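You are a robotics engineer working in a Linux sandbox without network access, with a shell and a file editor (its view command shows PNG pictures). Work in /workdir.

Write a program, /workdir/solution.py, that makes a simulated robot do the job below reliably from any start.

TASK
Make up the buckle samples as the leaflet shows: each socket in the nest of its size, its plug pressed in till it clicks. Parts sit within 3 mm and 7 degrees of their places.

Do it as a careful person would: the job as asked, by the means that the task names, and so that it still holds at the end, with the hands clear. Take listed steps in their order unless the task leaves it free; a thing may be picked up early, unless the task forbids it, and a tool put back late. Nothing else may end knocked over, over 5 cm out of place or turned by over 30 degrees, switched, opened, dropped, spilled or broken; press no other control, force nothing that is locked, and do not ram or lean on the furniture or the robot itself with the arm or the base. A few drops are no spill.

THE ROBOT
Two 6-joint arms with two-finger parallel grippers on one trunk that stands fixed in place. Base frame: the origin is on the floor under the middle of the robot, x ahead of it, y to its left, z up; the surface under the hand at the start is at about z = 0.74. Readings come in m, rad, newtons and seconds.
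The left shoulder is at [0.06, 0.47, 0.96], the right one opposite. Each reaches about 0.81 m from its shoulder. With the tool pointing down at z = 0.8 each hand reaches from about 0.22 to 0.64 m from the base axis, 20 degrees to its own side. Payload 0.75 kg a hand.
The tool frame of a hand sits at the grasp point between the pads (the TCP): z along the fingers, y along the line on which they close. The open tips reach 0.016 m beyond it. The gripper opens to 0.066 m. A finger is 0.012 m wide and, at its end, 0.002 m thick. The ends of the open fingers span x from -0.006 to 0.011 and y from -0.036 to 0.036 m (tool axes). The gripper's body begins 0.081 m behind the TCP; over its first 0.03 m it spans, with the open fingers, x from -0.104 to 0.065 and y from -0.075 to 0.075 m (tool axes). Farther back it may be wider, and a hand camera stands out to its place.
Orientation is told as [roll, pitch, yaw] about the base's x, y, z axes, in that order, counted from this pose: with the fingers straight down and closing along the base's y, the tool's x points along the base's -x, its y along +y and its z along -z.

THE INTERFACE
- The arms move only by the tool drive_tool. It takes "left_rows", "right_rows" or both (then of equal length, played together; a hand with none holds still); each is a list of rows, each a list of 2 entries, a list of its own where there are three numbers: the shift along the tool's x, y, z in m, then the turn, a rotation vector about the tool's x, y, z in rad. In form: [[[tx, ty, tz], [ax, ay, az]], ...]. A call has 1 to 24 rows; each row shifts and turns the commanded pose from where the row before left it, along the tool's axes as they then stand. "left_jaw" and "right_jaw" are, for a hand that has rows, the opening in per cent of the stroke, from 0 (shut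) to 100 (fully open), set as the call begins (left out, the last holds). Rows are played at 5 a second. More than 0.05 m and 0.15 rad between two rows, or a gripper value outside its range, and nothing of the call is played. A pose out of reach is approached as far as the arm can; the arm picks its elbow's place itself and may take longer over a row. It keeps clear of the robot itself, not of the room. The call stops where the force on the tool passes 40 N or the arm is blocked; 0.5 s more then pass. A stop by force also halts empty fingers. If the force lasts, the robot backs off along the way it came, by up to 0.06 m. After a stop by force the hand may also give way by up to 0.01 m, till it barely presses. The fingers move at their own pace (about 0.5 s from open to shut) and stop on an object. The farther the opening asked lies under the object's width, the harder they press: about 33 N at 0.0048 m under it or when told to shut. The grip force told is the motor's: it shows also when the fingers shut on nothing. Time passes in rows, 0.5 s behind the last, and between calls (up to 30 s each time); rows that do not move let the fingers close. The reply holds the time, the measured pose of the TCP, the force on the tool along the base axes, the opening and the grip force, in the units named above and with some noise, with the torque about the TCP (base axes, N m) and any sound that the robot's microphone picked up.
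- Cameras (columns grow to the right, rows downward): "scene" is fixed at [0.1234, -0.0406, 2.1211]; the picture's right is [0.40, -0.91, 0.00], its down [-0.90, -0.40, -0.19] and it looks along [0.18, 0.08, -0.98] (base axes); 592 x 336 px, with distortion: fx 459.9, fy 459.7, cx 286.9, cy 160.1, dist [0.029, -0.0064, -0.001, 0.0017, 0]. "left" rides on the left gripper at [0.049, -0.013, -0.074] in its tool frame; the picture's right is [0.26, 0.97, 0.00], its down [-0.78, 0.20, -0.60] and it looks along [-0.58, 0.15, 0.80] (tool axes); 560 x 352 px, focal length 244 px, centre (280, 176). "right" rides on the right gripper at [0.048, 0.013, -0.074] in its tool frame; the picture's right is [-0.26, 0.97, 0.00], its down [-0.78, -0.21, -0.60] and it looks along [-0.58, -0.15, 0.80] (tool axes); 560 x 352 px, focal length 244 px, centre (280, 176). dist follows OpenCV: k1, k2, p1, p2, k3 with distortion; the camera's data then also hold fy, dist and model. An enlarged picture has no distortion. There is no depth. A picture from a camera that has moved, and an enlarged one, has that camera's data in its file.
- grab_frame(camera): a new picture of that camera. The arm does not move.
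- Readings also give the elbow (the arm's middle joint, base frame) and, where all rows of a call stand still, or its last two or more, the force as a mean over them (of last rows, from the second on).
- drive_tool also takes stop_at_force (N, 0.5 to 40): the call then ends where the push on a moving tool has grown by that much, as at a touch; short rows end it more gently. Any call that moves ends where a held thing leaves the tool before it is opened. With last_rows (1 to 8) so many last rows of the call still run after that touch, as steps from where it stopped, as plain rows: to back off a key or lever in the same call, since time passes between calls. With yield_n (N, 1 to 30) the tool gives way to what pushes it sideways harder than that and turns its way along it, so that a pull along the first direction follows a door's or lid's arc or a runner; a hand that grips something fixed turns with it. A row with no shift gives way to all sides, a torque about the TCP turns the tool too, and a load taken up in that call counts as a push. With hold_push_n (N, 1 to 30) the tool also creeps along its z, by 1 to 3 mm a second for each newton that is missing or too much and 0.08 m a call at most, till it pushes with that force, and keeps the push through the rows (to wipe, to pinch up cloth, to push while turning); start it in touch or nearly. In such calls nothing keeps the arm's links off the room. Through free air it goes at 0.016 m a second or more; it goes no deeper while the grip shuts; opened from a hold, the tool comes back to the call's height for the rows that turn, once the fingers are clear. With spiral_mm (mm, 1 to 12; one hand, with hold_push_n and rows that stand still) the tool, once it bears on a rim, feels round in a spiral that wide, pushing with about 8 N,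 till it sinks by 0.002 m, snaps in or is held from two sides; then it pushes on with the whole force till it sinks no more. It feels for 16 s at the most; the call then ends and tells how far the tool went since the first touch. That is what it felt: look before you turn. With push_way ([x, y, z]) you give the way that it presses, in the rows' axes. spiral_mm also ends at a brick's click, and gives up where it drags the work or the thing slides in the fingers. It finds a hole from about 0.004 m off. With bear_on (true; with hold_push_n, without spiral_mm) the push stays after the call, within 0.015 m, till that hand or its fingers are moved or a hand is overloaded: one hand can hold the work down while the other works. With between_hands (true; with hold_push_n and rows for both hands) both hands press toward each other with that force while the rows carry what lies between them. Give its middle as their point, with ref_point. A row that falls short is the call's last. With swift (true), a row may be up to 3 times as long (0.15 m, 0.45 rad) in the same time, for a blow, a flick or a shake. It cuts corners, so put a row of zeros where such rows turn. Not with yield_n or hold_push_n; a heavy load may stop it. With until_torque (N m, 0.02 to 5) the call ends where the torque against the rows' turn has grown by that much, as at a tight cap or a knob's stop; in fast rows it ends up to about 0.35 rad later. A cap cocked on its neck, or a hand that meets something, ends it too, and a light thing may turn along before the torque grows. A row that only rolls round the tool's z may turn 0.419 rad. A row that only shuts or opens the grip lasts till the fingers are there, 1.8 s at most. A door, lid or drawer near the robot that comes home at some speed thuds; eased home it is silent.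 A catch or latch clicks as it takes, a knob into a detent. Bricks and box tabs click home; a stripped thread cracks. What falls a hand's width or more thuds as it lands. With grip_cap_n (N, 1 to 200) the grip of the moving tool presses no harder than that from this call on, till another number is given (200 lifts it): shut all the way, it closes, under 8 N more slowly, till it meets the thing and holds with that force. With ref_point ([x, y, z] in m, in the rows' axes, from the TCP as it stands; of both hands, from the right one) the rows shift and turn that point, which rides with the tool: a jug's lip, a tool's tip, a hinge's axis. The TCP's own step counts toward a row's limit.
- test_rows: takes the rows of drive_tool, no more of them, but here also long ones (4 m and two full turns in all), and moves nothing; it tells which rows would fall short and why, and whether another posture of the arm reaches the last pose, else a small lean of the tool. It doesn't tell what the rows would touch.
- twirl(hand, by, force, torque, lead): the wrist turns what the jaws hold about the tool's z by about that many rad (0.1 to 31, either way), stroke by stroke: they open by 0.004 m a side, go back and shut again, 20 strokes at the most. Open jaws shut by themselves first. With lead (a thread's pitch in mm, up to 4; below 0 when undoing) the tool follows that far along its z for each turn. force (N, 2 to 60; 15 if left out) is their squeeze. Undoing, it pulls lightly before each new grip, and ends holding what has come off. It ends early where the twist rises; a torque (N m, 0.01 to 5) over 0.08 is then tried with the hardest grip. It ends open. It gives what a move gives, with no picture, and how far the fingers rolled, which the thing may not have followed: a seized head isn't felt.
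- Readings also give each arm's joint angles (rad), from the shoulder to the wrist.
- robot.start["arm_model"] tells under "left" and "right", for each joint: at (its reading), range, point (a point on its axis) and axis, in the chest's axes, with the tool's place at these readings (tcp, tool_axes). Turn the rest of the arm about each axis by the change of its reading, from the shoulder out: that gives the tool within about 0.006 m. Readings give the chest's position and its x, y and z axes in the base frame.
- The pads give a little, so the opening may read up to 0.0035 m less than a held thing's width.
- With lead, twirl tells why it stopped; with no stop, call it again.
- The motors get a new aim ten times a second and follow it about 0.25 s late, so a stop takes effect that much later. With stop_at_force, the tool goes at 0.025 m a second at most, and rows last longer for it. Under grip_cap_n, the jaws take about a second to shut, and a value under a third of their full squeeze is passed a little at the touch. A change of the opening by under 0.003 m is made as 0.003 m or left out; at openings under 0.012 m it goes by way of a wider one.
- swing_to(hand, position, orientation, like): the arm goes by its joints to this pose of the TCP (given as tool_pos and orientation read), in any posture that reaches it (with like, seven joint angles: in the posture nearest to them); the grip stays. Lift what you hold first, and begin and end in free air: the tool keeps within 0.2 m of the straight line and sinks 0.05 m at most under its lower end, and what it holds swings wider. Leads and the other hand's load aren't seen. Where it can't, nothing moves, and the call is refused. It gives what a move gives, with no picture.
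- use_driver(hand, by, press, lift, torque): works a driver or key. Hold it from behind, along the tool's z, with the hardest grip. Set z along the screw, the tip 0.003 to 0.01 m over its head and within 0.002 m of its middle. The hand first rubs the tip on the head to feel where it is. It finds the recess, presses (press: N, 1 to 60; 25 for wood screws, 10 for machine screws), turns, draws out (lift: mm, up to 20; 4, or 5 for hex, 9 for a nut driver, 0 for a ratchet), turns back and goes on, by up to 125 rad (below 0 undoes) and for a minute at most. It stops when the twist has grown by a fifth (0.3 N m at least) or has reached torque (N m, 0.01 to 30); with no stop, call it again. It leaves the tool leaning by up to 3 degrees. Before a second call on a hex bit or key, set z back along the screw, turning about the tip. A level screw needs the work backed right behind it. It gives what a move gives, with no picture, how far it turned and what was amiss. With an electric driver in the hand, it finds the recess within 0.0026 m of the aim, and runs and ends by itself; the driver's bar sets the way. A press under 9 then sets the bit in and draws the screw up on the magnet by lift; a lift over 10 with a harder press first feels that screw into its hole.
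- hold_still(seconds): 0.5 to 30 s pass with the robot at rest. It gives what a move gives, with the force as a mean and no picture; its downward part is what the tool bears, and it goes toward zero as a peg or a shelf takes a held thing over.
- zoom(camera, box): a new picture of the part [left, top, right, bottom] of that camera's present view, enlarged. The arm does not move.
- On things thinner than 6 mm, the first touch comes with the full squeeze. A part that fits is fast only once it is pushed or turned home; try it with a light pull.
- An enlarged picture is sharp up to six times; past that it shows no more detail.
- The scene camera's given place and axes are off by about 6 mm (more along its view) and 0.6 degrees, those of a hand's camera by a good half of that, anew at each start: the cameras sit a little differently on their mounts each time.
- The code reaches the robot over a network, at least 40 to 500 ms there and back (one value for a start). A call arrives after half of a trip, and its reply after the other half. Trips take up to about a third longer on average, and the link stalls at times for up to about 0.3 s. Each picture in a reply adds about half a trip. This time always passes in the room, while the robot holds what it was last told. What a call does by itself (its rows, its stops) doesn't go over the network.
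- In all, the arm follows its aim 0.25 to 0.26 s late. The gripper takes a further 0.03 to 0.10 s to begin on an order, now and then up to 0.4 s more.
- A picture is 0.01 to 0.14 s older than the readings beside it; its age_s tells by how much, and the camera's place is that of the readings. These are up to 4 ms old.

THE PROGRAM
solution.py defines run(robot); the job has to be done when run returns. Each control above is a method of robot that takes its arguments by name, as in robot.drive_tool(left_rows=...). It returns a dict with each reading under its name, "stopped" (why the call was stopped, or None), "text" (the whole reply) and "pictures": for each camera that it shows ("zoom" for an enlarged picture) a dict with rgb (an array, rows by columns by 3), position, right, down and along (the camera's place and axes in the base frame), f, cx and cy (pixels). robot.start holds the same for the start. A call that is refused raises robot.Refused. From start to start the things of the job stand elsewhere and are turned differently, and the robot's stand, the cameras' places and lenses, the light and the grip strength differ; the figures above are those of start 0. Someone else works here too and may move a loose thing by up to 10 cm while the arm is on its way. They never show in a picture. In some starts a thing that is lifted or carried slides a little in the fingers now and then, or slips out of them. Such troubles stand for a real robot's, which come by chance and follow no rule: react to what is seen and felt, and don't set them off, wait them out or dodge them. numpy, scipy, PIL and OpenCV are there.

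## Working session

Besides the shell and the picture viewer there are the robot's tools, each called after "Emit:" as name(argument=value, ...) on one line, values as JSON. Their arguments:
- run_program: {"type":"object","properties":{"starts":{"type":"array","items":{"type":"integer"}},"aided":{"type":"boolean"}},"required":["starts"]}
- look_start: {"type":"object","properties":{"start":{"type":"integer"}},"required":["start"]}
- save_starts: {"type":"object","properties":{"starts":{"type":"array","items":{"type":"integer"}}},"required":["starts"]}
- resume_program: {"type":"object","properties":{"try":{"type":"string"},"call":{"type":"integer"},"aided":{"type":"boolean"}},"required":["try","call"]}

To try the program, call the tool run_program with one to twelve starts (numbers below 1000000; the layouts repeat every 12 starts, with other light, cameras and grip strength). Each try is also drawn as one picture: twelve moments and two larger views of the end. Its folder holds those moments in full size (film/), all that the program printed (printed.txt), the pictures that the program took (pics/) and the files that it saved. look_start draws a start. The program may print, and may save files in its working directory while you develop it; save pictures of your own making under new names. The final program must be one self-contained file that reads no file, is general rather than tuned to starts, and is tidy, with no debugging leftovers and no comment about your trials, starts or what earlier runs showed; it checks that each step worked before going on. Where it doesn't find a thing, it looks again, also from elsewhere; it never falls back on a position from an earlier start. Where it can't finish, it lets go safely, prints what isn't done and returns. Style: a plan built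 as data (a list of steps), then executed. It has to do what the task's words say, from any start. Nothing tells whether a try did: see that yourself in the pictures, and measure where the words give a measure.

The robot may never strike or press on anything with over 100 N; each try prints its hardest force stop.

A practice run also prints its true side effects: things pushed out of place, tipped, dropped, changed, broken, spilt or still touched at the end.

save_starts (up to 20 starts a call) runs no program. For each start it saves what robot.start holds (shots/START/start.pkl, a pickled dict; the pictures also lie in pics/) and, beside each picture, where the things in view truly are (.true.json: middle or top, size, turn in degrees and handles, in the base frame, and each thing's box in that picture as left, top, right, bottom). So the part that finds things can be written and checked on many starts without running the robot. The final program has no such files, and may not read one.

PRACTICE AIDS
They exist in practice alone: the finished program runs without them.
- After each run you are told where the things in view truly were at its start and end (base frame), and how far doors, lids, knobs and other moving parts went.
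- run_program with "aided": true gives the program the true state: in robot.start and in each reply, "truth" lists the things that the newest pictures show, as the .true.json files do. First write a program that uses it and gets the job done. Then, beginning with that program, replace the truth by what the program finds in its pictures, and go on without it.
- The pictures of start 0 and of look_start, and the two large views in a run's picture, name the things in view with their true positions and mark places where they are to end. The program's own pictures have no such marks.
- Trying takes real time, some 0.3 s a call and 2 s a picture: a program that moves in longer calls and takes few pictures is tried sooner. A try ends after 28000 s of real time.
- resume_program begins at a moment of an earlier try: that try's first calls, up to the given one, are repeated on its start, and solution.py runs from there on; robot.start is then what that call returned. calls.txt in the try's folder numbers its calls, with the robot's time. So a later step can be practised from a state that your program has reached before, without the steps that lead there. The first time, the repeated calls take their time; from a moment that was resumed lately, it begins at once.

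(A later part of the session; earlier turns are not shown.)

```bash
cd /workdir && sed -n 1,520p solution.py
```

```text
"""Make up five side-release buckle samples on their fixture, in the leaflet's order."""
from collections import defaultdict, namedtuple
from contextlib import suppress
from functools import lru_cache
from itertools import chain, product, takewhile

import cv2
import numpy as np
from scipy.spatial import ConvexHull
from scipy.spatial.transform import Rotation

MM = 1e-3
DEG = np.pi / 180
TABLE_Z = 0.74
UP = np.array([0.0, 0.0, 1.0])
HANDS = ("left", "right")


# ------------------------------------------------------------------ poses

def rot(axis, angle):
    """Rotation about the x, y or z axis (0, 1, 2); angle may be an array."""
    c, s = np.cos(angle), np.sin(angle)
    i, j = (axis + 1) % 3, (axis + 2) % 3
    R = np.zeros(np.shape(angle) + (3, 3))
    R[..., axis, axis] = 1
    R[..., i, i] = R[..., j, j] = c
    R[..., j, i], R[..., i, j] = s, -s
    return R


def pose(R=None, p=(0, 0, 0)):
    T = np.eye(4)
    T[:3, 3] = p
    if R is not None:
        T[:3, :3] = R
    return T


def inv(T):
    return np.linalg.inv(T)


def apply(T, points):
    return np.asarray(points) @ T[:3, :3].T + T[:3, 3]


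def shifted(T, offset):
    """The pose (or stack of poses) moved along the outer frame's axes."""
    T = np.array(T)
    T[..., :3, 3] += offset
    return T


def back_from(T, distance):
    """The pose drawn back along its own z axis."""
    return T @ pose(p=(0, 0, -distance))


def step_pose(step):
    """Pose from a shift and a rotation vector."""
    return pose(Rotation.from_rotvec(step[3:]).as_matrix(), step[:3])


def pose_step(T):
    return np.r_[T[:3, 3], Rotation.from_matrix(T[:3, :3]).as_rotvec()]


def gap(A, B):
    """Distance and angle between two poses."""
    step = pose_step(inv(A) @ B)
    return np.linalg.norm(step[:3]), np.linalg.norm(step[3:])


def blend(A, B, share):
    return A @ step_pose(share * pose_step(inv(A) @ B))


def adjoint(T):
    """Turns a small step in T's own axes into the same step of the outer frame."""
    A = np.zeros((6, 6))
    A[:3, :3] = A[3:, 3:] = T[:3, :3]
    A[:3, 3:] = np.cross(T[:3, 3], T[:3, :3].T).T
    return A


def spread(shift_mm, turn_deg):
    """Covariance of a pose step from its standard deviations."""
    return np.diag(np.r_[np.ones(3) * shift_mm * MM, np.ones(3) * turn_deg * DEG] ** 2)


def unit(v):
    return v / np.linalg.norm(v, axis=-1, keepdims=True)


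# ------------------------------------------------------------------ shapes (drawn in mm)

def box_corners(xs, ys, zs):
    return np.array(list(product(xs, ys, zs)), float)


def box_solid(T, xs, ys, zs):
    """The planes round a box that is given in the axes of a pose."""
    low, high = np.transpose([xs, ys, zs])
    return np.c_[np.vstack([np.eye(3), -np.eye(3)]), np.r_[-high, low]] @ inv(T)


def rectangle(x0, x1, y0, y1):
    return [(x0, y0), (x1, y0), (x1, y1), (x0, y1)]


def arc(cx, cy, rx, ry, a0, a1, n):
    return [(cx + rx * np.cos(a), cy + ry * np.sin(a)) for a in np.linspace(a0, a1, n) * DEG]


def mirrored(half):
    """Closed outline from its right half, given from bottom to top."""
    return list(half) + [(-x, y) for x, y in half[::-1]]


class Shape:
    """Points on a thing's edges, for fitting it to pictures, and convex solids that hide them."""

    def __init__(self, size, spacing, sharing=0.8):
        self.size = np.array(size) * MM
        self.spacing, self.sharing = spacing, sharing
        self.hulls, self.rows = [], []

    def edge(self, a, b, n1, n2, sharp=True, radius=0.0):
        """A straight edge between two faces; a smooth one shows only as a silhouette.
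        The points of a long edge share its errors, so each of them weighs less."""
        a, b = np.array(a, float), np.array(b, float)
        count = max(1, round(np.linalg.norm(b - a) / self.spacing))
        for share in (np.arange(count) + 0.5) / count:
            self.rows.append(np.r_[(a + share * (b - a)) * MM, unit(b - a), n1, n2, sharp,
                                   radius * MM, min(1.0, (12 / count) ** self.sharing)])

    def marking(self, outline, axis, level, side):
        """An outline on the face that looks along the y or z axis, to the given side."""
        normal = np.eye(3)[axis] * side
        points = np.insert(np.array(outline, float), axis, level, axis=1)
        for a, b in zip(points, np.roll(points, -1, axis=0)):
            self.edge(a, b, normal, normal)

    def prism(self, outline, axis, levels, radius=0.0):
        """Edges of an anticlockwise outline drawn out along the y or z axis."""
        flat = np.array(outline, float)
        along = unit(np.roll(flat, -1, axis=0) - flat)
        normals = np.insert(along[:, ::-1] * [1, -1], axis, 0, axis=1)
        way = np.eye(3)[axis]
        for i, normal in enumerate(normals):
            a, b = (np.insert(flat[k % len(flat)], axis, 0) for k in (i, i + 1))
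            for side, level in zip((-1, 1), levels):
                self.edge(a + way * level, b + way * level, normal, way * side, True, radius)
            before = normals[i - 1]
            sharp = before @ normal < 0.5
            self.edge(a + way * levels[0], a + way * levels[1], before, normal, sharp, radius * sharp)

    def slab(self, outline, half_thickness):
        """A convex solid from an outline in x and z."""
        self.hulls.append([(x, y, z) for x, z in outline for y in (-half_thickness, half_thickness)])

    def done(self):
        rows = np.array(self.rows)
        self.points, self.tangents, self.n1, self.n2 = (rows[:, i:i + 3] for i in (0, 3, 6, 9))
        self.sharp, self.radii, self.weights = rows[:, 12] > 0, rows[:, 13:14], rows[:, 14]
        self.hulls = [np.array(hull) * MM for hull in self.hulls]
        self.solids = [np.unique(ConvexHull(hull).equations.round(7), axis=0) for hull in self.hulls]
        self.corners = box_corners(*zip(-self.size / 2, self.size / 2))
        return self


WEBBING = {"white": 20, "red": 25, "blue": 32, "green": 38, "black": 50}
FIXTURE_SIZE = (328.7, 64.85, 22.0)
NEST_LINE, NEST_DEPTH, NEST_PLAY = 8.4, 12.0, 0.68
HEAD, PRONG_STEP = 23.0, 2.7


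def width_of(colour):
    return WEBBING[colour] + 10.0


def thickness_of(colour):
    return 9.25 + 0.08 * WEBBING[colour]


def nest_centres():
    """Distance of each nest from the middle of the fixture, along it."""
    ends = np.cumsum([width_of(colour) + 19 for colour in WEBBING]) - 164.5
    return {colour: end - width_of(colour) / 2 for colour, end in zip(WEBBING, ends)}


def socket_shape(colour):
    """x across, y through the faces, z towards the mouth."""
    web = WEBBING[colour]
    x, y, z = width_of(colour) / 2, thickness_of(colour) / 2, 16 + 0.2 * web
    shape = Shape((2 * x, 2 * y, 2 * z), 1.0)
    notch = arc(x, 4.5, 5.35, z - 13.66, 270, 90, 9)
    half = arc(x - 2.9, 2.9 - z, 2.9, 2.9, -90, 0, 4) + notch + [(x, z)]
    shape.prism(mirrored(half), 1, (-y, y), 0.52)
    for side in (-1, 1):
        shape.marking(rectangle(-web / 2, web / 2, 4.0 - z, 8.8 - z), 1, side * y, side)
    shape.marking(rectangle(2.05 - x, x - 2.05, 2.2 - y, y - 2.2), 2, z, 1)
    for piece in [half[:5], half[-2:]] + [notch[i:i + 3:2] for i in range(0, 8, 2)]:
        shape.slab(mirrored(piece), y)
    return shape.done()


def plug_shape(colour):
    """x across, y through the faces, z from the prongs to the head."""
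    web = WEBBING[colour]
    x, y, z = width_of(colour) / 2, thickness_of(colour) / 2, 19.5 + 0.2 * web
    neck = z - HEAD
    shape = Shape((2 * x, 2 * y, 2 * z), 1.0)
    head = mirrored([(x, neck)] + arc(x - 4, z - 4, 4, 4, 0, 90, 5))
    shape.prism(head, 1, (-y, y), 0.27)
    shape.slab(head, y)
    for side, top in product((-1, 1), (4.35, 11.9)):
        shape.marking(rectangle(-web / 2, web / 2, z - top - 3.8, z - top), 1, side * y, side)
    guide = mirrored([(0.6, -z), (2.85, 2.7 - z), (2.85, neck - 0.5)])
    latch = [(x - 5.6, -z), (x - 2.8, 2.7 - z), (x - 0.65, neck - 12.7), (x - 0.65, neck - 10.8),
             (x - 2.85, neck - 10.8), (x - 2.85, neck - 0.5), (x - 5.0, neck - 0.5), (x - 7.9, 2.7 - z)]
    for outline in (guide, latch, [(-a, b) for a, b in latch[::-1]]):
        shape.prism(outline, 1, (PRONG_STEP - y, y - PRONG_STEP))
    shape.slab(guide, y - PRONG_STEP)
    for side, piece in product((-1, 1), (latch[:4] + latch[7:], latch[4:])):
        shape.slab([(side * a, b) for a, b in piece], y - PRONG_STEP)
    return shape.done()


def block_shape(size, pockets):
    """A block with rectangles (middle x, middle y, length, breadth) in its top."""
    x, y, z = np.array(size) / 2
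    shape = Shape(size, 1.5, 0.4)
    shape.prism(rectangle(-x, x, -y, y), 2, (-z, z))
    shape.slab(rectangle(-x, x, -z, z), y)
    for u, v, length, breadth in pockets:
        shape.marking(rectangle(u - length / 2, u + length / 2, v - breadth / 2, v + breadth / 2), 2, z, 1)
    return shape.done()


def fixture_shape():
    """x from the smallest nest to the largest, y from the labels to the nests."""
    nests = [(u, NEST_LINE, width_of(colour) + NEST_PLAY, thickness_of(colour) + NEST_PLAY)
             for colour, u in nest_centres().items()]
    labels = [(u, NEST_LINE - 28.8, 36.0, 14.0) for u in nest_centres().values()]
    return block_shape(FIXTURE_SIZE, nests + labels)


def holder_shape(kind):
    """x along the row of pockets."""
    height, breadth = (36, 7.4) if kind == "plug" else (16, 12.8)
    return block_shape((240, 84, height), [(u, 0, breadth, 34) for u in range(-96, 97, 48)])


def finger_corner(side, near, outer, back, opening):
    """A point on a finger's edge, so far back from its tip, in the tool's axes."""
    x = 7.8 + 0.205 * back if near else -2.0 - 0.362 * back
    y = opening / 2 + (2.2 + 0.425 * back if outer else 0.1 * back)
    return np.array([x, side * y, 16.0 - back])


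def fingers_shape(opening):
    shape = Shape((1, 1, 1), 1.5)
    for side in (-1, 1):
        across = [unit(np.array([-1, 0, 0.362])), unit(np.array([1, 0, 0.205]))]
        faces = [unit(np.array([0, -side, -0.1])), unit(np.array([0, side, 0.425]))]
        for near, outer in product((0, 1), (0, 1)):
            ends = [finger_corner(side, near, outer, back, opening) for back in (0, 36)]
            shape.edge(*ends, across[near], faces[outer], False)
        for outer in (0, 1):
            ends = [finger_corner(side, near, outer, 0, opening) for near in (0, 1)]
            shape.edge(*ends, faces[outer], UP, False)
        shape.hulls.append([finger_corner(side, *corner, opening) for corner in product((0, 1), (0, 1), (0, 54))])
        shape.hulls.append([(x, side * (opening / 2 + y), z) for y in (5.5, 27.5) for x, z in
                            ((19, -36), (26, -43), (29, -50), (25, -58), (-27, -58), (-21, -36))])
    return shape.done()


# ------------------------------------------------------------------ fitting shapes to pictures

Fit = namedtuple("Fit", "pose cov score count")


def camera_pose(picture):
    U, _, V = np.linalg.svd(np.array([picture[k] for k in ("right", "down", "along")]).T)
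    return pose(U @ V, picture["position"])


class View:
    """A picture without distortion, taken from a pose given in any chosen frame."""

    def __init__(self, picture, T):
        self.rgb = picture["rgb"]
        self.f = picture["f"]
        self.centre = np.array([picture["cx"], picture["cy"]]) - 0.5
        self.size = np.array(self.rgb.shape[1::-1])
        self.T = T
        self.smooth = cv2.GaussianBlur(self.rgb.astype(np.float32), (0, 0), 0.8)

    def project(self, points):
        local = (np.asarray(points) - self.T[:3, 3]) @ self.T[:3, :3]
        depth = np.maximum(local[..., 2], 1e-3)
        return self.centre + self.f * local[..., :2] / depth[..., None], depth

    def ray(self, pixels):
        flat = (np.asarray(pixels) - self.centre) / self.f
        return np.insert(flat, 2, 1.0, axis=-1) @ self.T[:3, :3].T

    def contains(self, pixels, border=3):
        return np.all((pixels >= border) & (pixels <= self.size - 1 - border), axis=-1)


def sample(image, pixels):
    pixels = pixels.astype(np.float32)
    return cv2.remap(image, pixels[..., 0], pixels[..., 1], cv2.INTER_LINEAR,
                     borderMode=cv2.BORDER_REPLICATE)


def hidden(points, eye, solids, grow):
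    """Which points have one of the convex solids, grown by so much, between them and the eye."""
    out = np.zeros(len(points), bool)
    for planes in solids:
        height = points @ planes[:, :3].T + planes[:, 3] - grow
        rate = (eye - points) @ planes[:, :3].T
        rate[np.abs(rate) < 1e-12] = 1e-12
        share = -height / rate
        enter = np.where(rate < 0, share, 0).max(axis=1).clip(0)
        leave = np.where(rate > 0, share, 1).min(axis=1).clip(None, 1)
        out |= enter < leave
    return out


def placed(solids, T):
    return [planes @ inv(T) for planes in solids]


def visible_edges(shape, T, view, covers, grow):
    """Indices of the shape's edge points that the view shows."""
    eye = apply(inv(T), view.T[:3, 3])
    sight = unit(eye - shape.points)
    a, b = np.sum(sight * shape.n1, axis=1), np.sum(sight * shape.n2, axis=1)
    facing = (np.maximum(a, b) > 0.06) & (shape.sharp | (np.minimum(a, b) <= 0.06))
    points = apply(T, shape.points)
    pixels, depth = view.project(points)
    ids = np.flatnonzero(facing & view.contains(pixels) & (depth > 0.02))
    ids = ids[~hidden(shape.points[ids], eye, shape.solids, -0.35 * MM)]
    return ids[~hidden(points[ids], view.T[:3, 3], covers, grow)]


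def rounded_points(shape, ids, eye):
    """Where rounded edges seem to lie from an eye in the shape's axes."""
    n1, n2, sight = shape.n1[ids], shape.n2[ids], eye - shape.points[ids]
    middle = unit(n1 + n2)
    rim = unit(np.cross(shape.tangents[ids], sight))
    rim *= np.sign(np.sum(rim * middle, axis=1, keepdims=True))
    both = np.minimum(np.sum(sight * n1, axis=1), np.sum(sight * n2, axis=1))[:, None] > 0
    axis = (n1 + n2) / (1 + np.sum(n1 * n2, axis=1, keepdims=True)).clip(0.5)
    return shape.points[ids] + shape.radii[ids] * (np.where(both, middle, rim) - axis)


def edge_lines(shape, T, view, ids):
    """Pixels and normals of edge points, and how far a step of the pose moves them along these."""
    local = inv(view.T) @ T
    points = apply(local, rounded_points(shape, ids, inv(local)[:3, 3]))
    tangents = shape.tangents[ids] @ local[:3, :3].T
    flat = points[:, :2] / points[:, 2:]
    along = unit(tangents[:, :2] - flat * tangents[:, 2:] + 1e-9)
    normals = along[:, ::-1] * [1, -1]
    pull = np.c_[normals, -np.sum(normals * flat, axis=1)] * view.f / points[:, 2:] @ local[:3, :3]
    return view.centre + view.f * flat, normals, np.c_[pull, np.cross(shape.points[ids], pull)]


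def find_edges(view, pixels, normals, reach):
    """Offset and strength of the likeliest edge along each normal, about reach pixels away."""
    span = int(np.ceil(2.5 * reach)) + 2
    offsets = np.arange(-span, span + 1.0)
    line = pixels[:, None] + offsets[:, None] * normals[:, None]
    along = (normals[:, ::-1] * [1, -1])[:, None]
    profile = sum(sample(view.smooth, line + k * along) for k in (-2, -1, 0, 1, 2)) / 5
    slope = np.linalg.norm(profile[:, 2:] - profile[:, :-2], axis=2) / 2
    before, here, after = slope[:, :-2], slope[:, 1:-1], slope[:, 2:]
    contrast = here / (profile[:, 2:-2].mean(axis=2) + 25)
    strength = contrast ** 2 / (contrast ** 2 + 0.035 ** 2) * ((here >= before) & (here > after))
    best = np.argmax(strength * contrast ** 0.25 * np.exp(-0.5 * (offsets[2:-2] / reach) ** 2), axis=1)
    at = np.arange(len(best)), best
    bend = np.minimum(before[at] - 2 * here[at] + after[at], -1e-6)
    return offsets[2:-2][best] + np.clip(0.5 * (before[at] - after[at]) / bend, -0.5, 0.5), strength[at]


def fit_pose(shape, views, start, prior, cov, covers=(), reaches=(6, 4, 3, 2, 1.5, 1.5), grow=MM):
    """Pull the shape's edges onto the pictures' edges; prior and cov hold what is known before."""
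    T, known = start, inv(cov)
    information, score, count = known, 0.0, 0
    for reach in reaches:
        lines = []
        for view in views:
            ids = visible_edges(shape, T, view, covers, grow)
            if len(ids):
                pixels, normals, J = edge_lines(shape, T, view, ids)
                lines.append((J, shape.weights[ids], *find_edges(view, pixels, normals, reach)))
        if not lines:
            return Fit(T, cov, 0.0, 0)
        J, share, offset, strength = (np.concatenate(column) for column in zip(*lines))
        drift = pose_step(inv(prior) @ T)
        step = np.zeros(6)
        for scale in (1.5, 0.8, 0.5, 0.4):
            weight = share * strength / (1 + ((offset - J @ step) / (scale * reach)) ** 2) ** 2 / reach ** 2
            information = known + (J.T * weight) @ J
            step = np.linalg.solve(information, (J.T * weight) @ offset - known @ drift)
        T = T @ step_pose(step)
        score = np.average(strength * np.exp(-0.5 * ((offset - J @ step) / 1.2) ** 2), weights=share)
        count = len(J)
    return Fit(T, inv(information), score, count)


def edge_directions(view, shrink):
    """Edge strength times the cosine and sine of twice its direction, in a smaller picture."""
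    small = cv2.resize(view.smooth, None, fx=1 / shrink, fy=1 / shrink, interpolation=cv2.INTER_AREA)
    dx, dy = (cv2.Sobel(small, cv2.CV_32F, 1 - k, k) / 8 for k in (0, 1))
    xx, yy, xy = (np.sum(a * b, axis=2) for a, b in ((dx, dx), (dy, dy), (dx, dy)))
    level = xx + yy + (0.05 * (small.mean(axis=2) + 25)) ** 2
    return cv2.GaussianBlur(np.dstack([(xx - yy) / level, 2 * xy / level]), (0, 0), 0.8)


def slid_poses(shape, T, view, covers, directions, shrink, radius):
    """The pose slid across the picture to where the shape's edges match best, with their merit."""
    ids = visible_edges(shape, T, view, covers, 0.0)
    if len(ids) < 20:
        return []
    pixels, normals, _ = edge_lines(shape, T, view, ids[::1 + len(ids) // 200])
    wanted = np.c_[normals[:, 0] ** 2 - normals[:, 1] ** 2, 2 * normals[:, 0] * normals[:, 1]]
    cells = np.round((pixels + 0.5) / shrink - 0.5).astype(int)
    padded = np.pad(directions, ((radius + 1,) * 2, (radius + 1,) * 2, (0, 0)))
    merit = sum(padded[v + 1:v + 2 * radius + 2, u + 1:u + 2 * radius + 2] @ way
                for (u, v), way in zip(cells, wanted)) / len(cells)
    peaks = np.argwhere(merit >= cv2.dilate(merit, np.ones((5, 5))))
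    depth = np.median(view.project(apply(T, shape.points[ids]))[1])
    out = []
    for peak in sorted(peaks, key=lambda at: -merit[tuple(at)])[:3]:
        slide = view.T[:3, :2] @ (peak[::-1] - radius) * shrink * depth / view.f
        out.append((merit[tuple(peak)], shifted(T, slide)))
    return out


def search_pose(shape, views, prior, cov, covers=(), tries=16, keep=5, slips=()):
    """Fit a shape whose pose is known only roughly; the first view is the one searched.
    A long shape may catch at a wrong spot along its length, so a middling fit is tried again, slipped so far."""
    view, shrink = views[0], 3
    directions = edge_directions(view, shrink)
    ids = visible_edges(shape, prior, view, (), 0.0)
    if not len(ids):
        return Fit(prior, cov, 0.0, 0)
    J = edge_lines(shape, prior, view, ids)[2]
    radius = int(np.clip(3.5 * np.sqrt(np.median(np.sum(J @ cov * J, axis=1))) / shrink, 2, 50))
    steps = np.random.default_rng(0).multivariate_normal(np.zeros(6), cov, tries)
    steps[0] = 0
    found = [item for step in steps
             for item in slid_poses(shape, prior @ step_pose(step), view, covers, directions, shrink, radius)]
    starts = [prior]
    for _, T in sorted(found, key=lambda item: -item[0]):
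        if len(starts) <= 2 * keep and (len(starts) <= keep or all(gap(T, U)[0] > 5 * MM for U in starts)):
            starts.append(T)
    fits = [fit_pose(shape, views, T, prior, cov, covers) for T in starts]
    most = max(1, *(fit.count for fit in fits))

    def worth(fit):
        drift = pose_step(inv(prior) @ fit.pose)
        seen = np.sqrt(min(1.0, 1.5 * fit.count / most))
        return fit.score * seen - 0.002 * drift @ np.linalg.solve(cov, drift)

    for _ in range(2):
        best = max(fits, key=worth)
        if best.score < 0.8:
            fits += [fit_pose(shape, views, best.pose @ pose(p=(x, 0, 0)), prior, cov, covers) for x in slips]
    return max(fits, key=worth)


# ------------------------------------------------------------------ the arms

UPPER_ARM, FOREARM, WRIST, BEND = 0.30585, 0.3, 0.19976, 0.1959
JOINT_LOW = np.array([-3.0, -1.7, 0.63, -3.0, 0.12, -3.0])
JOINT_HIGH = np.array([3.0, 1.21, 3.0, 3.0, 2.15, 3.0])
SAG = np.array([0.0, 0.020, 0.011, 0.0, 0.0, 0.0])
SLACK = np.array([0.004, 0.012, 0.007, 0.002, 0.002, 0.002])
STIFFNESS = np.array([84.0, 262.0, 228.0, 58.0, 106.0, 40.0])
TRUST = np.array([0.7, 0.7, 0.7, 0.4, 0.4, 0.4])
TOOL_DOWN = np.diag([-1.0, 1.0, -1.0])
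FULL_OPENING = 66 * MM
PAD = np.array([2.9, 0.0, 16.0]) * MM


class Setback(Exception):
    """A step did not work as planned."""


class Arm:
    """One arm: its kinematics, what it was last told and what it last reported."""

    def __init__(self, robot, hand):
        self.robot, self.hand = robot, hand
        self.side = 1.0 if hand == "right" else -1.0
        self.signs = np.array([self.side, 1, 1, self.side, 1, self.side])
        self.shoulder = np.add(robot.start["chest position"], robot.start["arm_model"][hand]["point"][1]).round(3)
        self.offsets = np.zeros(6)
        self.held, self.clicked = None, False
        self.read(robot.start)
        self.command = self.joints.copy()
        self.mount = inv(self.forward(self.joints)) @ camera_pose(robot.start["pictures"][hand])
        self.focus = robot.start["pictures"][hand]["f"]

    @property
    def angles(self):
        """The best guess of the true joint angles."""
        return self.joints + self.offsets

    @property
    def tool(self):
        return self.forward(self.angles)
```

```bash
cd /workdir && cat sh.py && ls runs/085_start700016/pics | wc -l && sed -n 60,150p runs/085_start700016/calls.txt | tr '\n' ';' && ls runs/085_start700016/pics | head -120 | tr '\n' ' '
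```

```text
import sys,glob,cv2,numpy as np
run,cols=sys.argv[1],int(sys.argv[2]); W=int(1500/cols); ims=[]
for i in sys.argv[3:]:
    f=sorted(glob.glob(f'runs/{run}/v{int(i):03d}_*.jpg'))[0] if i.isdigit() else f'runs/{run}/'+i
    im=cv2.imread(f); im=cv2.resize(im,(W,int(W*im.shape[0]/im.shape[1])),interpolation=cv2.INTER_AREA if W<im.shape[1] else cv2.INTER_CUBIC); cv2.putText(im,i,(4,16),0,.55,(0,0,255),2); ims.append(im)
H=max(i.shape[0] for i in ims); ims=[np.pad(i,((0,H-i.shape[0]),(0,0),(0,0))) for i in ims]
while len(ims)%cols: ims.append(ims[0]*0)
cv2.imwrite('my/a.png',np.vstack([np.hstack(ims[i:i+cols]) for i in range(0,len(ims),cols)]))
508
60 129.4 s zoom;61 133.8 s drive_tool;62 135.2 s drive_tool;63 137.2 s drive_tool;64 141.9 s drive_tool;65 142.7 s swing_to;66 142.8 s zoom;67 142.9 s zoom;68 143.1 s zoom;69 143.2 s zoom;70 143.3 s zoom;71 143.4 s zoom;72 143.6 s zoom;73 157.0 s drive_tool;74 157.1 s zoom;75 159.5 s drive_tool;76 159.6 s zoom;77 161.3 s drive_tool;78 162.3 s drive_tool;79 163.7 s drive_tool;80 165.5 s drive_tool;81 168.3 s drive_tool;82 168.4 s zoom;83 172.0 s drive_tool;84 175.6 s drive_tool;85 177.4 s drive_tool;86 177.5 s zoom;87 178.0 s zoom;88 179.9 s drive_tool;89 180.0 s zoom;90 180.5 s zoom;91 181.8 s drive_tool;92 186.2 s drive_tool;93 188.0 s drive_tool;94 189.6 s drive_tool;95 191.0 s drive_tool;96 192.2 s drive_tool;97 194.2 s drive_tool;98 194.3 s zoom;99 194.7 s zoom;100 196.2 s drive_tool;101 201.3 s drive_tool;102 202.1 s swing_to;103 202.2 s zoom;104 202.3 s zoom;105 202.5 s zoom;106 202.6 s zoom;107 202.8 s zoom;108 202.9 s zoom;109 203.0 s zoom;110 222.4 s drive_tool;111 222.4 s zoom;112 225.1 s drive_tool;113 225.2 s zoom;114 227.4 s drive_tool;115 228.4 s drive_tool;116 229.4 s drive_tool;117 230.5 s drive_tool;118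 232.1 s drive_tool;119 235.3 s drive_tool;120 236.7 s drive_tool;121 239.3 s drive_tool;122 240.7 s drive_tool;123 244.7 s drive_tool;124 245.5 s swing_to;125 245.6 s zoom;126 245.8 s zoom;127 245.9 s zoom;128 246.0 s zoom;129 246.2 s zoom;130 246.3 s zoom;131 246.4 s zoom;132 260.8 s drive_tool;133 262.4 s drive_tool;134 262.5 s zoom;135 265.3 s drive_tool;136 265.4 s zoom;137 267.4 s drive_tool;138 269.0 s drive_tool;139 270.8 s drive_tool;140 273.6 s drive_tool;141 273.7 s zoom;142 276.8 s drive_tool;143 281.5 s drive_tool;144 283.9 s drive_tool;145 284.0 s zoom;146 286.3 s drive_tool;147 288.1 s drive_tool;148 289.5 s drive_tool;149 291.5 s drive_tool;150 293.3 s drive_tool;000_left.json 000_left.png 000_right.json 000_right.png 000_scene.json 000_scene.png 003_zoom.json 003_zoom.png 004_zoom.json 004_zoom.png 005_zoom.json 005_zoom.png 006_zoom.json 006_zoom.png 007_zoom.json 007_zoom.png 008_zoom.json 008_zoom.png 010_zoom.json 010_zoom.png 011_zoom.json 011_zoom.png 012_zoom.json 012_zoom.png 013_zoom.json 013_zoom.png 014_zoom.json 014_zoom.png 015_zoom.json 015_zoom.png 016_zoom.json 016_zoom.png 017_zoom.json 017_zoom.png 020_zoom.json 020_zoom.png 021_zoom.json 021_zoom.png 025_zoom.json 025_zoom.png 029_zoom.json 029_zoom.png 035_zoom.json 035_zoom.png 036_zoom.json 036_zoom.png 039_zoom.json 039_zoom.png 043_zoom.json 043_zoom.png 047_zoom.json 047_zoom.png 048_zoom.json 048_zoom.png 049_zoom.json 049_zoom.png 050_zoom.json 050_zoom.png 051_zoom.json 051_zoom.png 052_zoom.json 052_zoom.png 053_zoom.json 053_zoom.png 054_zoom.json 054_zoom.png 056_zoom.json 056_zoom.png 057_zoom.json 057_zoom.png 058_zoom.json 058_zoom.png 059_zoom.json 059_zoom.png 060_zoom.json 060_zoom.png 061_zoom.json 061_zoom.png 064_zoom.json 064_zoom.png 066_zoom.json 066_zoom.png 072_zoom.json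 072_zoom.png 080_zoom.json 080_zoom.png 081_zoom.json 081_zoom.png 082_zoom.json 082_zoom.png 083_zoom.json 083_zoom.png 084_zoom.json 084_zoom.png 085_zoom.json 085_zoom.png 086_zoom.json 086_zoom.png 089_zoom.json 089_zoom.png 091_zoom.json 091_zoom.png 098_zoom.json 098_zoom.png 103_zoom.json 103_zoom.png 104_zoom.json 104_zoom.png 106_zoom.json 106_zoom.png 107_zoom.json 107_zoom.png 116_zoom.json 116_zoom.png 117_zoom.json 117_zoom.png 122_zoom.json 122_zoom.png 123_zoom.json 123_zoom.png 
```

View /workdir/runs/085_start700016/film.png

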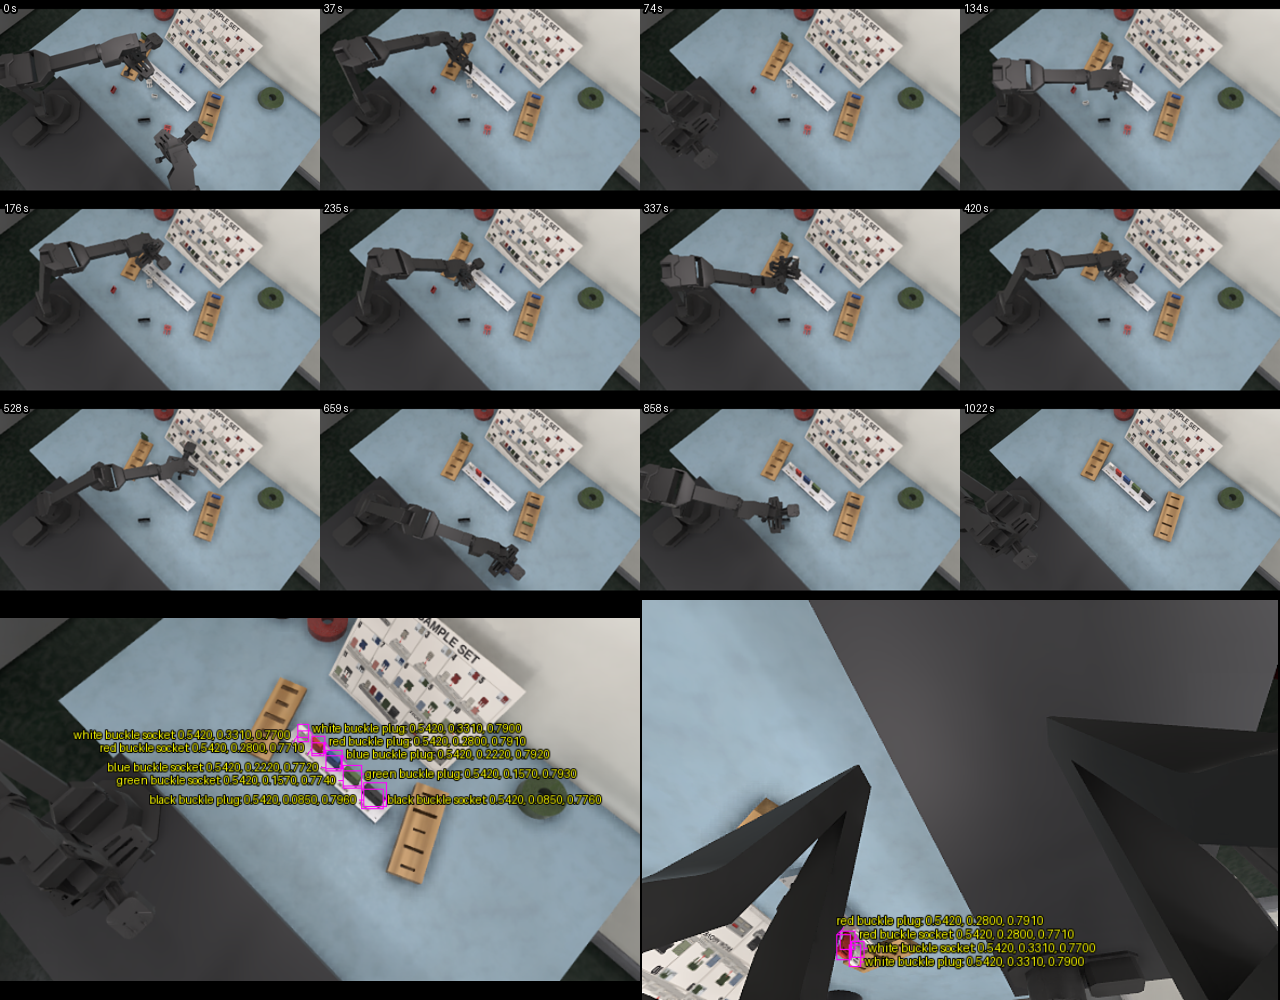

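```bash
cd /workdir && cat src/j_*.py | sed -n 1,420p
```

```text
# ------------------------------------------------------------------ the job

SEEN_WELL, SEEN_FAINTLY = 0.5, 0.4
PAD_FRAME = pose(p=PAD)
NEAR_PADS = np.array([1.2 * MM] * 3 + [0.02] * 3)
AHEAD_OF_PADS = [100, 0, 440, 214]
OPEN_FINGERS = fingers_shape(FULL_OPENING / MM)
LOOKOUTS = ((0.55, 0.35), (0.36, 0.25), (0.58, 0.08), (0.36, -0.05), (0.58, -0.15), (0.45, -0.35))
SLIPS = MM * np.array([-18, -12, -8, -4, 0, 4, 8, 12, 18])
AIMS = MM * np.array([(0, -1.5), (0, -2), (0, -0.5), (1.2, -1.5), (-1.2, -1.5), (0, -3), (0, 0.5)])


def postures_facing(arm, point, heights, steepness):
    """Easy postures, drawn at random, in which the hand is within heights and its camera sees a point."""
    rng = np.random.default_rng(1)
    bearing = np.arctan2(*(point - arm.shoulder)[1::-1])
    q = rng.uniform((bearing - 0.3, -0.2, 0.7, -0.9, 0.5, -2.2), (bearing + 0.3, 1.0, 2.0, 0.9, 1.7, 2.2), (30000, 6))
    tools = arm.forward(q)
    low = lowest(tools, hand_points(FULL_OPENING, coarse=True)[0])
    sight = unit(point - (tools @ arm.mount)[:, :3, 3])
    ahead = np.sum(sight * (tools @ arm.mount @ pose(rot(0, 0.25)))[:, :3, 2], axis=1)
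    facing = (ahead > 0.95) & (sight[:, 2] < -steepness)
    return q[facing & (low > heights[0]) & (low < heights[1]) & (tools[:, 0, 3] < 0.6)][:80]


def share_seen(arm, q, point):
    """How much of the table round a point the hand's camera sees past the open fingers."""
    offsets = np.array(list(product(*[np.linspace(-0.15, 0.15, 11)] * 2, [0])))
    spots = apply(inv(arm.forward(q)), point + offsets)
    free = sees(arm, spots) & ~hidden(spots, arm.mount[:3, 3], OPEN_FINGERS.solids, 3 * MM)
    return np.average(free, weights=np.exp(-np.sum((offsets / 0.12) ** 2, axis=1)))


class Bench:
    """The two arms, the things on the table and the ways of handling them."""

    def __init__(self, robot):
        self.robot = robot
        self.arms = [Arm(robot, hand) for hand in HANDS]
        self.fixture = Thing("fixture", fixture_shape())
        self.leaflet = Thing("leaflet", None)
        self.trunk = Thing("trunk", block_shape((400, 1200, 300), []))
        self.trunk.pose = pose(p=(TRUNK_FRONT, 0, TRUNK_TOP) - self.trunk.shape.size * (0.5, 0, 0.5))
        self.holders = [Thing(kind + " holder", holder_shape(kind)) for kind in ("socket", "plug")]
        self.parts = {f"{colour} {kind}": Thing(f"{colour} {kind}", shape(colour)) for colour in WEBBING
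                      for kind, shape in (("socket", socket_shape), ("plug", plug_shape))}
        self.eye = np.array(robot.start["pictures"]["scene"]["position"])
        self.homes = {arm: home_angles(arm, self.eye) for arm in self.arms}
        self.placed, self.latched, self.done = set(), set(), set()
        self.failed, self.refuted = defaultdict(list), defaultdict(list)
        self.fixture_in_scene = []
        self.surveyor = None

    @property
    def things(self):
        everything = [self.fixture, self.leaflet, self.trunk, *self.holders, *self.parts.values()]
        return [thing for thing in everything if thing.pose is not None]

    @property
    def correction(self):
        """What takes the scene camera's given place to its true one."""
        for shown in self.fixture_in_scene:
            if np.all(np.less(gap(shown, self.fixture.pose), (0.12, 4 * DEG))):
                return camera_correction(self.eye, apply(shown, self.fixture.shape.corners), self.fixture.corners)
        return np.eye(4)

    def goal(self, part):
        """The pose in which a part belongs."""
        floor = (FIXTURE_SIZE[2] / 2 - NEST_DEPTH) * MM
        rise = part.shape.size[2] / 2
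        if part.kind == "plug":
            rise = self.socket_of(part).shape.size[2] + HEAD * MM - rise
        return self.fixture.pose @ pose(p=(nest_centres()[part.colour] * MM, NEST_LINE * MM, floor + rise))

    def socket_of(self, part):
        return self.parts[part.colour + " socket"]

    def planner(self, part, without=()):
        things = [thing for thing in self.things if thing not in without]
        return Planner(self.arms, part, self.goal(part), things, self.failed[part])

    def in_the_way(self, part, cost):
        """A loose part nearby that can be fetched, and that is among those which make a pick cost so much."""
        distances = {other: gap(other.pose, part.pose)[0] for other in self.parts.values()
                     if other is not part and other.pose is not None and other not in self.placed}
        gone = []
        for other in sorted(distances, key=distances.get):
            if distances[other] < 0.2 and self.planner(other).fetch(HARD - 3).arm:
                gone.append(other)
                if self.planner(part, gone).pick().cost < cost - 4:
                    return other
        return None

    # -- looking from above

    def at_home(self, arm):
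        return np.abs(arm.joints - self.homes[arm]).max() < 0.1

    def park(self, but=None):
        """Take the hands out of the way and out of the scene camera's view."""
        for arm in self.arms:
            if arm is not but and not self.at_home(arm):
                travel(arm, self.homes[arm] + arm.offsets, self.things)
                with suppress(self.robot.Refused):
                    arm.swing(self.homes[arm])

    def overviews(self, spots=()):
        """Views from above: the scene camera's, then the hand cameras', beginning over the given spots."""
        self.park()
        trunk = [self.trunk.box(np.eye(4))]
        arms = [solid for arm in self.arms for solid in arm.bulk(arm.angles)]
        yield Overview(tiled_pictures(self.robot, "scene"), self.correction, trunk + arms)
        for x, y in chain(spots, LOOKOUTS):
            arm = self.arms[int(y < 0)]
            self.park(but=arm)
            point = np.array([x, y, TABLE_Z])
            postures = postures_facing(arm, point, (0.93, 1.0), 0.8)
            if len(postures):
                best = max(postures, key=lambda q: share_seen(arm, q, point))
                travel(arm, best, self.things, **arm.jaws(FULL_OPENING))
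                pictures = tiled_pictures(self.robot, arm.hand)
                fingers = placed(OPEN_FINGERS.solids, arm.tool)
                yield Overview(pictures, arm.tool @ arm.mount @ inv(camera_pose(pictures[0])), trunk + fingers)

    def take_stock(self, view, least):
        """Find in a view from above whatever has no pose yet."""
        fits = [(fit, holder) for holder in self.holders if holder.pose is None
                for fit in find_block(view, holder.shape, "wood") if fit.score > 1.1]
        for fit, holder in sorted(fits, key=lambda item: -item[0].score):
            taken = any(other.pose is not None and gap(other.pose, fit.pose)[0] <= 0.07 for other in self.holders)
            if holder.pose is None and not taken:
                holder.pose = fit.pose
        blocks = [block for block in [self.fixture, *self.holders] if block.pose is not None]
        known = [part.corners for part in self.parts.values() if part.pose is not None]
        unknown = view.blind | find_leaflet(view, self.leaflet, self.fixture) | view.covered_by(known, 2)
        for colour in WEBBING:
            sought = [part for part in self.parts.values() if part.colour == colour and part.pose is None]
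            if sought:
                alike = (colour == "white") & view.covered_by([self.fixture.corners], 1)
                find_parts(view, sought, blocks, unknown | alike, least)

    def refute(self, thing):
        """Note that a closer look did not show a thing where it was thought to be."""
        self.refuted[thing].append(thing.centre)
        thing.pose = None

    def believable(self, thing, T, number):
        """A spot that has been refuted counts again only in so many views later."""
        near = [np.linalg.norm(spot - T[:3, 3]) < 0.3 * thing.shape.size.max() for spot in self.refuted[thing]]
        return sum(near) <= number

    def survey(self, *sought):
        """Look afresh where the loose things are; one that is out of sight keeps its last known pose.
        Go on looking, from other places, till those sought are found."""
        spots = [spot[:2] for part in sought for spot in self.refuted[part][-1:]]
        loose = {self.leaflet, *self.holders, *self.parts.values()} - self.placed
        views = ((view, least) for least in (0.85, 0.55) for view in self.overviews(spots))
        for number, (view, least) in enumerate(views):
            known = {thing: thing.pose for thing in loose}
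            for thing in loose if number == 0 else ():
                thing.pose = None
            self.take_stock(view, least)
            for thing in loose:
                if thing.pose is None or not self.believable(thing, thing.pose, number):
                    thing.pose = known[thing]
            if all(part.pose is not None for part in sought):
                return
        raise Setback("nowhere to be seen: " + ", ".join(part.name for part in sought if part.pose is None))

    # -- looking from the hands

    def covers(self, arm, target):
        """Solids, in the tool's axes, that may hide a thing from the hand's camera."""
        solids = fingers_shape(arm.opening / MM).solids
        if arm.held and arm.held.part is not target:
            solids = solids + placed(arm.held.part.shape.solids, arm.held.pose)
        if target.pose is not None:
            ignored = [target, self.leaflet, self.trunk] + (self.holders if target is self.fixture else [])
            solids = solids + [thing.box(arm.tool) for thing in self.things if thing not in ignored
                               and box_distance(thing.centre, target) < 0.06 + thing.shape.size.max() / 2]
        return solids

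    def see(self, arm, thing, box=None, learn=True, rivals=()):
        """The pose of a thing as the hand's camera shows it, or None if it is not there.
        Rivals are other poses that it may have, in its own axes."""
        expected = seen, _, doubt = self.surveyor.expect(arm, thing)
        border = 0.008 + 3 * np.sqrt(np.diag(doubt)[:3].max())
        view = arm.look(picture_box(arm, apply(seen, thing.shape.corners), border) if box is None else box)
        covers = self.covers(arm, thing)
        fit = search_pose(thing.shape, [view], seen, doubt, covers)
        to_beat = fit.score + 0.1
        for rival in rivals if fit.score < 0.75 else ():
            back = adjoint(inv(rival))
            other = search_pose(thing.shape, [view], seen @ rival, back @ doubt @ back.T, covers)
            if other.score > to_beat:
                fit, learn, to_beat = other, False, other.score
        if fit.score < (SEEN_FAINTLY if thing is self.fixture else SEEN_WELL) or fit.count < 50:
            return None
        if learn:
            self.surveyor.learn(expected, fit)
        return arm.tool @ fit.pose

    def sight_fixture(self, arm):
        """Learn from the fixture wherever in the hand camera's picture it lies. Tells how much the look counts:
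        fully if it was clear, by half if it was faint, as in a glare."""
        expected = seen, _, doubt = self.surveyor.expect(arm, self.fixture)
        view, covers = arm.look([0, 0, *HAND_PICTURE]), self.covers(arm, self.fixture)
        fit = search_pose(self.fixture.shape, [view], seen, doubt, covers, 32, 8, SLIPS)
        if fit.score < SEEN_FAINTLY or fit.count < 50:
            return 0
        self.surveyor.learn(expected, fit)
        return 1 if fit.score > 0.6 else 0.5

    def see_held(self, arm):
        """Find how the part sits in the fingers. It is thought to have moved far only where that fits
        the picture clearly better."""
        part, T, grasp = arm.held
        view = arm.look(picture_box(arm, apply(T, part.shape.corners), 0.012))
        covers = self.covers(arm, part)
        fit = fit_pose(part.shape, [view], T, T, doubt_about(T, PAD_FRAME, (0.7, 0.4, 0.7), (0.8, 2, 0.8)), covers)
        for play in (1, 2):
            doubt = doubt_about(T, PAD_FRAME, (2 * play, 0.6, 2 * play), play * np.array([2, 6, 2]))
            wide = search_pose(part.shape, [view], T, doubt, covers, 32 * play, 10)
            fit = wide if wide.score > fit.score + 0.04 else fit
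            if fit.score > 0.7:
                break
        if fit.score < 0.3:
            arm.set_jaws(0)
            raise Setback(f"the {part.name} is not in the hand as it should be")
        arm.held = Grip(part, fit.pose, grasp)

    def see_mouth(self, arm, part):
        """The pose in which the held part belongs, from where its nest or its socket is now seen."""
        fixture = self.see(arm, self.fixture, AHEAD_OF_PADS)
        goal = self.goal(part) if fixture is None else fixture @ inv(self.fixture.pose) @ self.goal(part)
        if part.kind == "socket":
            return goal
        socket = self.socket_of(part)
        upright = goal @ inv(self.goal(part)) @ self.goal(socket)
        T = inv(arm.tool) @ upright @ inv(self.goal(socket)) @ socket.pose
        view = arm.look(picture_box(arm, apply(T, socket.shape.corners), 0.008))
        doubt, covers = nested_doubt(socket, socket), self.covers(arm, socket)
        fit = search_pose(socket.shape, [view], T, doubt, covers)
        if fit.score <= SEEN_WELL:
            wide = search_pose(socket.shape, [view], T, doubt + spread(4, 0.5), covers, 32, 8)
            fit = wide if wide.score > 0.65 and wide.count > 0.8 * fit.count else fit
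        if fit.score > SEEN_WELL and fit.count > 50:
            T = fit.pose
        elif fit.score < 0.3 and fit.count > 100:
            self.done.discard(socket)
            raise Setback(f"the {socket.name} is not seen in its nest")
        mouth = apply(arm.tool @ T, socket.shape.size * (0, 0, 0.5))
        return shifted(goal, mouth - apply(upright, socket.shape.size * (0, 0, 0.5)))

    # -- handling

    def hover(self, part, pick):
        """Bring the open hand over a part."""
        self.park(but=pick.arm)
        high = lookout(pick.arm, back_from(part.pose @ pick.grasp.pose, 0.04), part.centre, self.things)
        travel(pick.arm, pick.arm.inverse(high), self.things, **pick.arm.jaws(FULL_OPENING))

    def locate(self, arm, part, rivals=()):
        T = self.see(arm, part, rivals=rivals)
        if T is None:
            self.refute(part)
            raise Setback(f"the {part.name} is not where it seemed to be")
        part.pose, part.doubt = T, level_doubt(T, 1, 1, 0.5, 0.5)

    def come_near(self, part, pick):
        """Bring the hand down to just short of a part and find the part once more."""
        tools = [back_from(part.pose @ pick.grasp.pose, back) for back in (0.04, 0.022)]
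        pick.arm.glide(*tools, step=0.01, **pick.arm.jaws(pick.opening))
        self.locate(pick.arm, part)
        return part.pose @ pick.grasp.pose

    def move(self, part, choose):
        """Look for a part, choose a pick and carry it out, or else fetch away a neighbour that is in the way.
        The pick is chosen anew if the part lies otherwise than it seemed."""
        self.survey(part)
        for _ in range(3):
            pick, seemed = choose(self.planner(part)), part.pose
            neighbour = pick.cost > HARD and choose is not Planner.fetch and self.in_the_way(part, pick.cost)
            if neighbour:
                return self.move(neighbour, Planner.fetch)
            if not pick.arm:
                raise Setback(f"the {part.name} cannot be gripped")
            self.failed[part].append(pick)
            self.hover(part, pick)
            self.locate(pick.arm, part, other_stances(part))
            if np.all(np.less(gap(seemed, part.pose), (12 * MM, 20 * DEG))):
                break
            self.failed[part].pop()
        else:
            raise Setback(f"the {part.name} lies otherwise at every look")
        if pick.slid is not None:
            return self.slide(part, pick)
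        self.take(part, pick)
        (self.insert if pick.grasp.final else self.set_down)(pick.arm)
        self.failed[part].pop()

    def slide(self, part, pick):
        """Set the fingertips on a part that lies flat and draw it over the table."""
        arm, tool = pick.arm, self.come_near(part, pick)
        arm.glide(shifted(tool, 5 * MM * UP), step=4 * MM)
        arm.home_in(shifted(tool, 5 * MM * UP), PAD_FRAME, NEAR_PADS, 3)
        arm.follow(arm.line([tool], 2 * MM), forces=-3 * UP)
        arm.follow(arm.line(pick.slid, 3 * MM), forces=-5 * UP)
        arm.ease(0 * UP)
        self.lift(arm)

    def take(self, part, pick):
        """Grip a part, lift it and see how it sits."""
        arm, grasp, tool = pick.arm, pick.grasp, self.come_near(part, pick)
        for back, tries in ((0.012, 3), (0, 6)):
            arm.glide(back_from(tool, back), step=4 * MM)
            arm.home_in(back_from(tool, back), PAD_FRAME, NEAR_PADS, tries)
        arm.home_in(tool, PAD_FRAME, 2 * NEAR_PADS, 3)
        if gap(tool @ PAD_FRAME, arm.tool @ PAD_FRAME)[0] > 4.5 * MM:
            raise Setback(f"the {arm.hand} hand did not get round the {part.name}")
        hold = inv(arm.tool) @ part.pose
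        arm.set_jaws(0, 5)
        if not -4 * MM < arm.opening - part.shape.size[np.argmax(np.abs(hold[1, :3]))] < 12 * MM:
            raise Setback(f"the {arm.hand} hand missed the {part.name}")
        hold[1, 3] -= apply(hold, apply(grasp.pose, PAD))[1]
        arm.held, part.pose = Grip(part, hold, grasp), None
        self.lift(arm)
        self.see_held(arm)

    def lift(self, arm):
        """Raise the hand, straight up if the arm reaches there."""
        above = shifted(arm.tool, RISE * UP)
        arm.glide(above if arm.inverse(above)[2] > 0.5 else raised(arm, arm.tool), step=5 * MM)

    def carry(self, arm, tool):
        """Take what the hand holds over the other things and down to a tool pose."""
        travel(arm, arm.inverse(raised(arm, tool)), self.things)
        arm.glide(tool, step=0.01)
        if arm.lost_hold():
            raise Setback(f"the {arm.held.part.name} slipped out")

    def let_go(self, arm, room):
        arm.held = None
        arm.set_jaws(arm.opening + room)
        arm.glide(back_from(arm.tool, 0.035), step=6 * MM)

    def set_down(self, arm):
        """Put the held part on a free bit of the table from which it can go on."""
        part, _, grasp = arm.held
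        place = self.planner(part).parking(arm, grasp.pose, grasp.width)[1]
        if place is None:
            raise Setback(f"there is no place for the {part.name}")

        def lowered(height):
            tool = place @ inv(arm.held.pose)
            if not arm.allows(arm.inverse(np.array([tool, shifted(tool, RISE * UP)]))).all():
                tool = place @ grasp.pose
            return shifted(tool, UP * (TABLE_Z + height - lowest(tool, outline_of(arm, False)[0])))

        self.carry(arm, lowered(0.02))
        with suppress(Setback):
            self.see_held(arm)
        arm.glide(lowered(0.006), step=4 * MM)
        arm.glide(lowered(-2.5 * MM), step=2 * MM, free=False)
        self.let_go(arm, 14 * MM)

    def feed(self, arm, way):
        """Work the held part into its nest or socket until it is home, looking anew before each try."""
        part = arm.held.part
        for x, y in AIMS:
            arm.glide(way.tool(x, y, 7 * MM), step=4 * MM)
            self.see_held(arm)
            way.aim_at(self.see_mouth(arm, part))
            if way.enter(x, y) and way.press_home():
                return
            way.back_out()
        raise Setback(f"the {part.name} did not go in")

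    def insert(self, arm):
        """Take the held part to its nest or socket, put it in and let go. One that leaves the fingers
        over that place is first looked for there."""
        part, socket = arm.held.part, self.socket_of(arm.held.part)
        way = handiest_feed(arm, self.planner(part))
        try:
            self.carry(arm, way.tool(0, 0, 0.02))
            self.see_held(arm)
            way.aim_at(self.see_mouth(arm, part))
            self.done.discard(socket)
            self.feed(arm, way)
        except Setback:
            if not arm.lost_hold() or np.linalg.norm(way.miss()[:2]) > 0.025:
                raise
        else:
            self.latched.add(part)
        if part is not socket:
            self.done.add(socket)
        part.pose = self.goal(part)
        self.placed.add(part)
        self.let_go(arm, 8 * MM)
        self.confirm(arm, part)

    def confirm(self, arm, part):
        """See that a part which was let go stands in its nest or socket. It is done if it is home there."""
        socket, goal = self.socket_of(part), self.goal(part)
        loose = part is not socket and part not in self.latched
        part.pose, part.doubt = shifted(goal, 3 * MM * loose * UP), nested_doubt(part, socket, 4 if loose else 0.5)
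        self.see(arm, self.fixture, AHEAD_OF_PADS)
        T = self.see(arm, part, learn=False)
        if T is None or gap(T, goal)[0] > (20 if loose else 4.5) * MM:
            raise Setback(f"the {part.name} is not in its place")
        if loose:
            part.pose = T
            return
        lean = np.clip(pose_step(inv(goal) @ T)[3], -0.06, 0.06) if part is socket else 0
        pivot = pose(p=(0, 0, NEST_DEPTH * MM / 2 - part.shape.size[2] / 2))
        part.pose = goal @ pivot @ pose(rot(0, lean)) @ inv(pivot)
        self.done.add(part)
```

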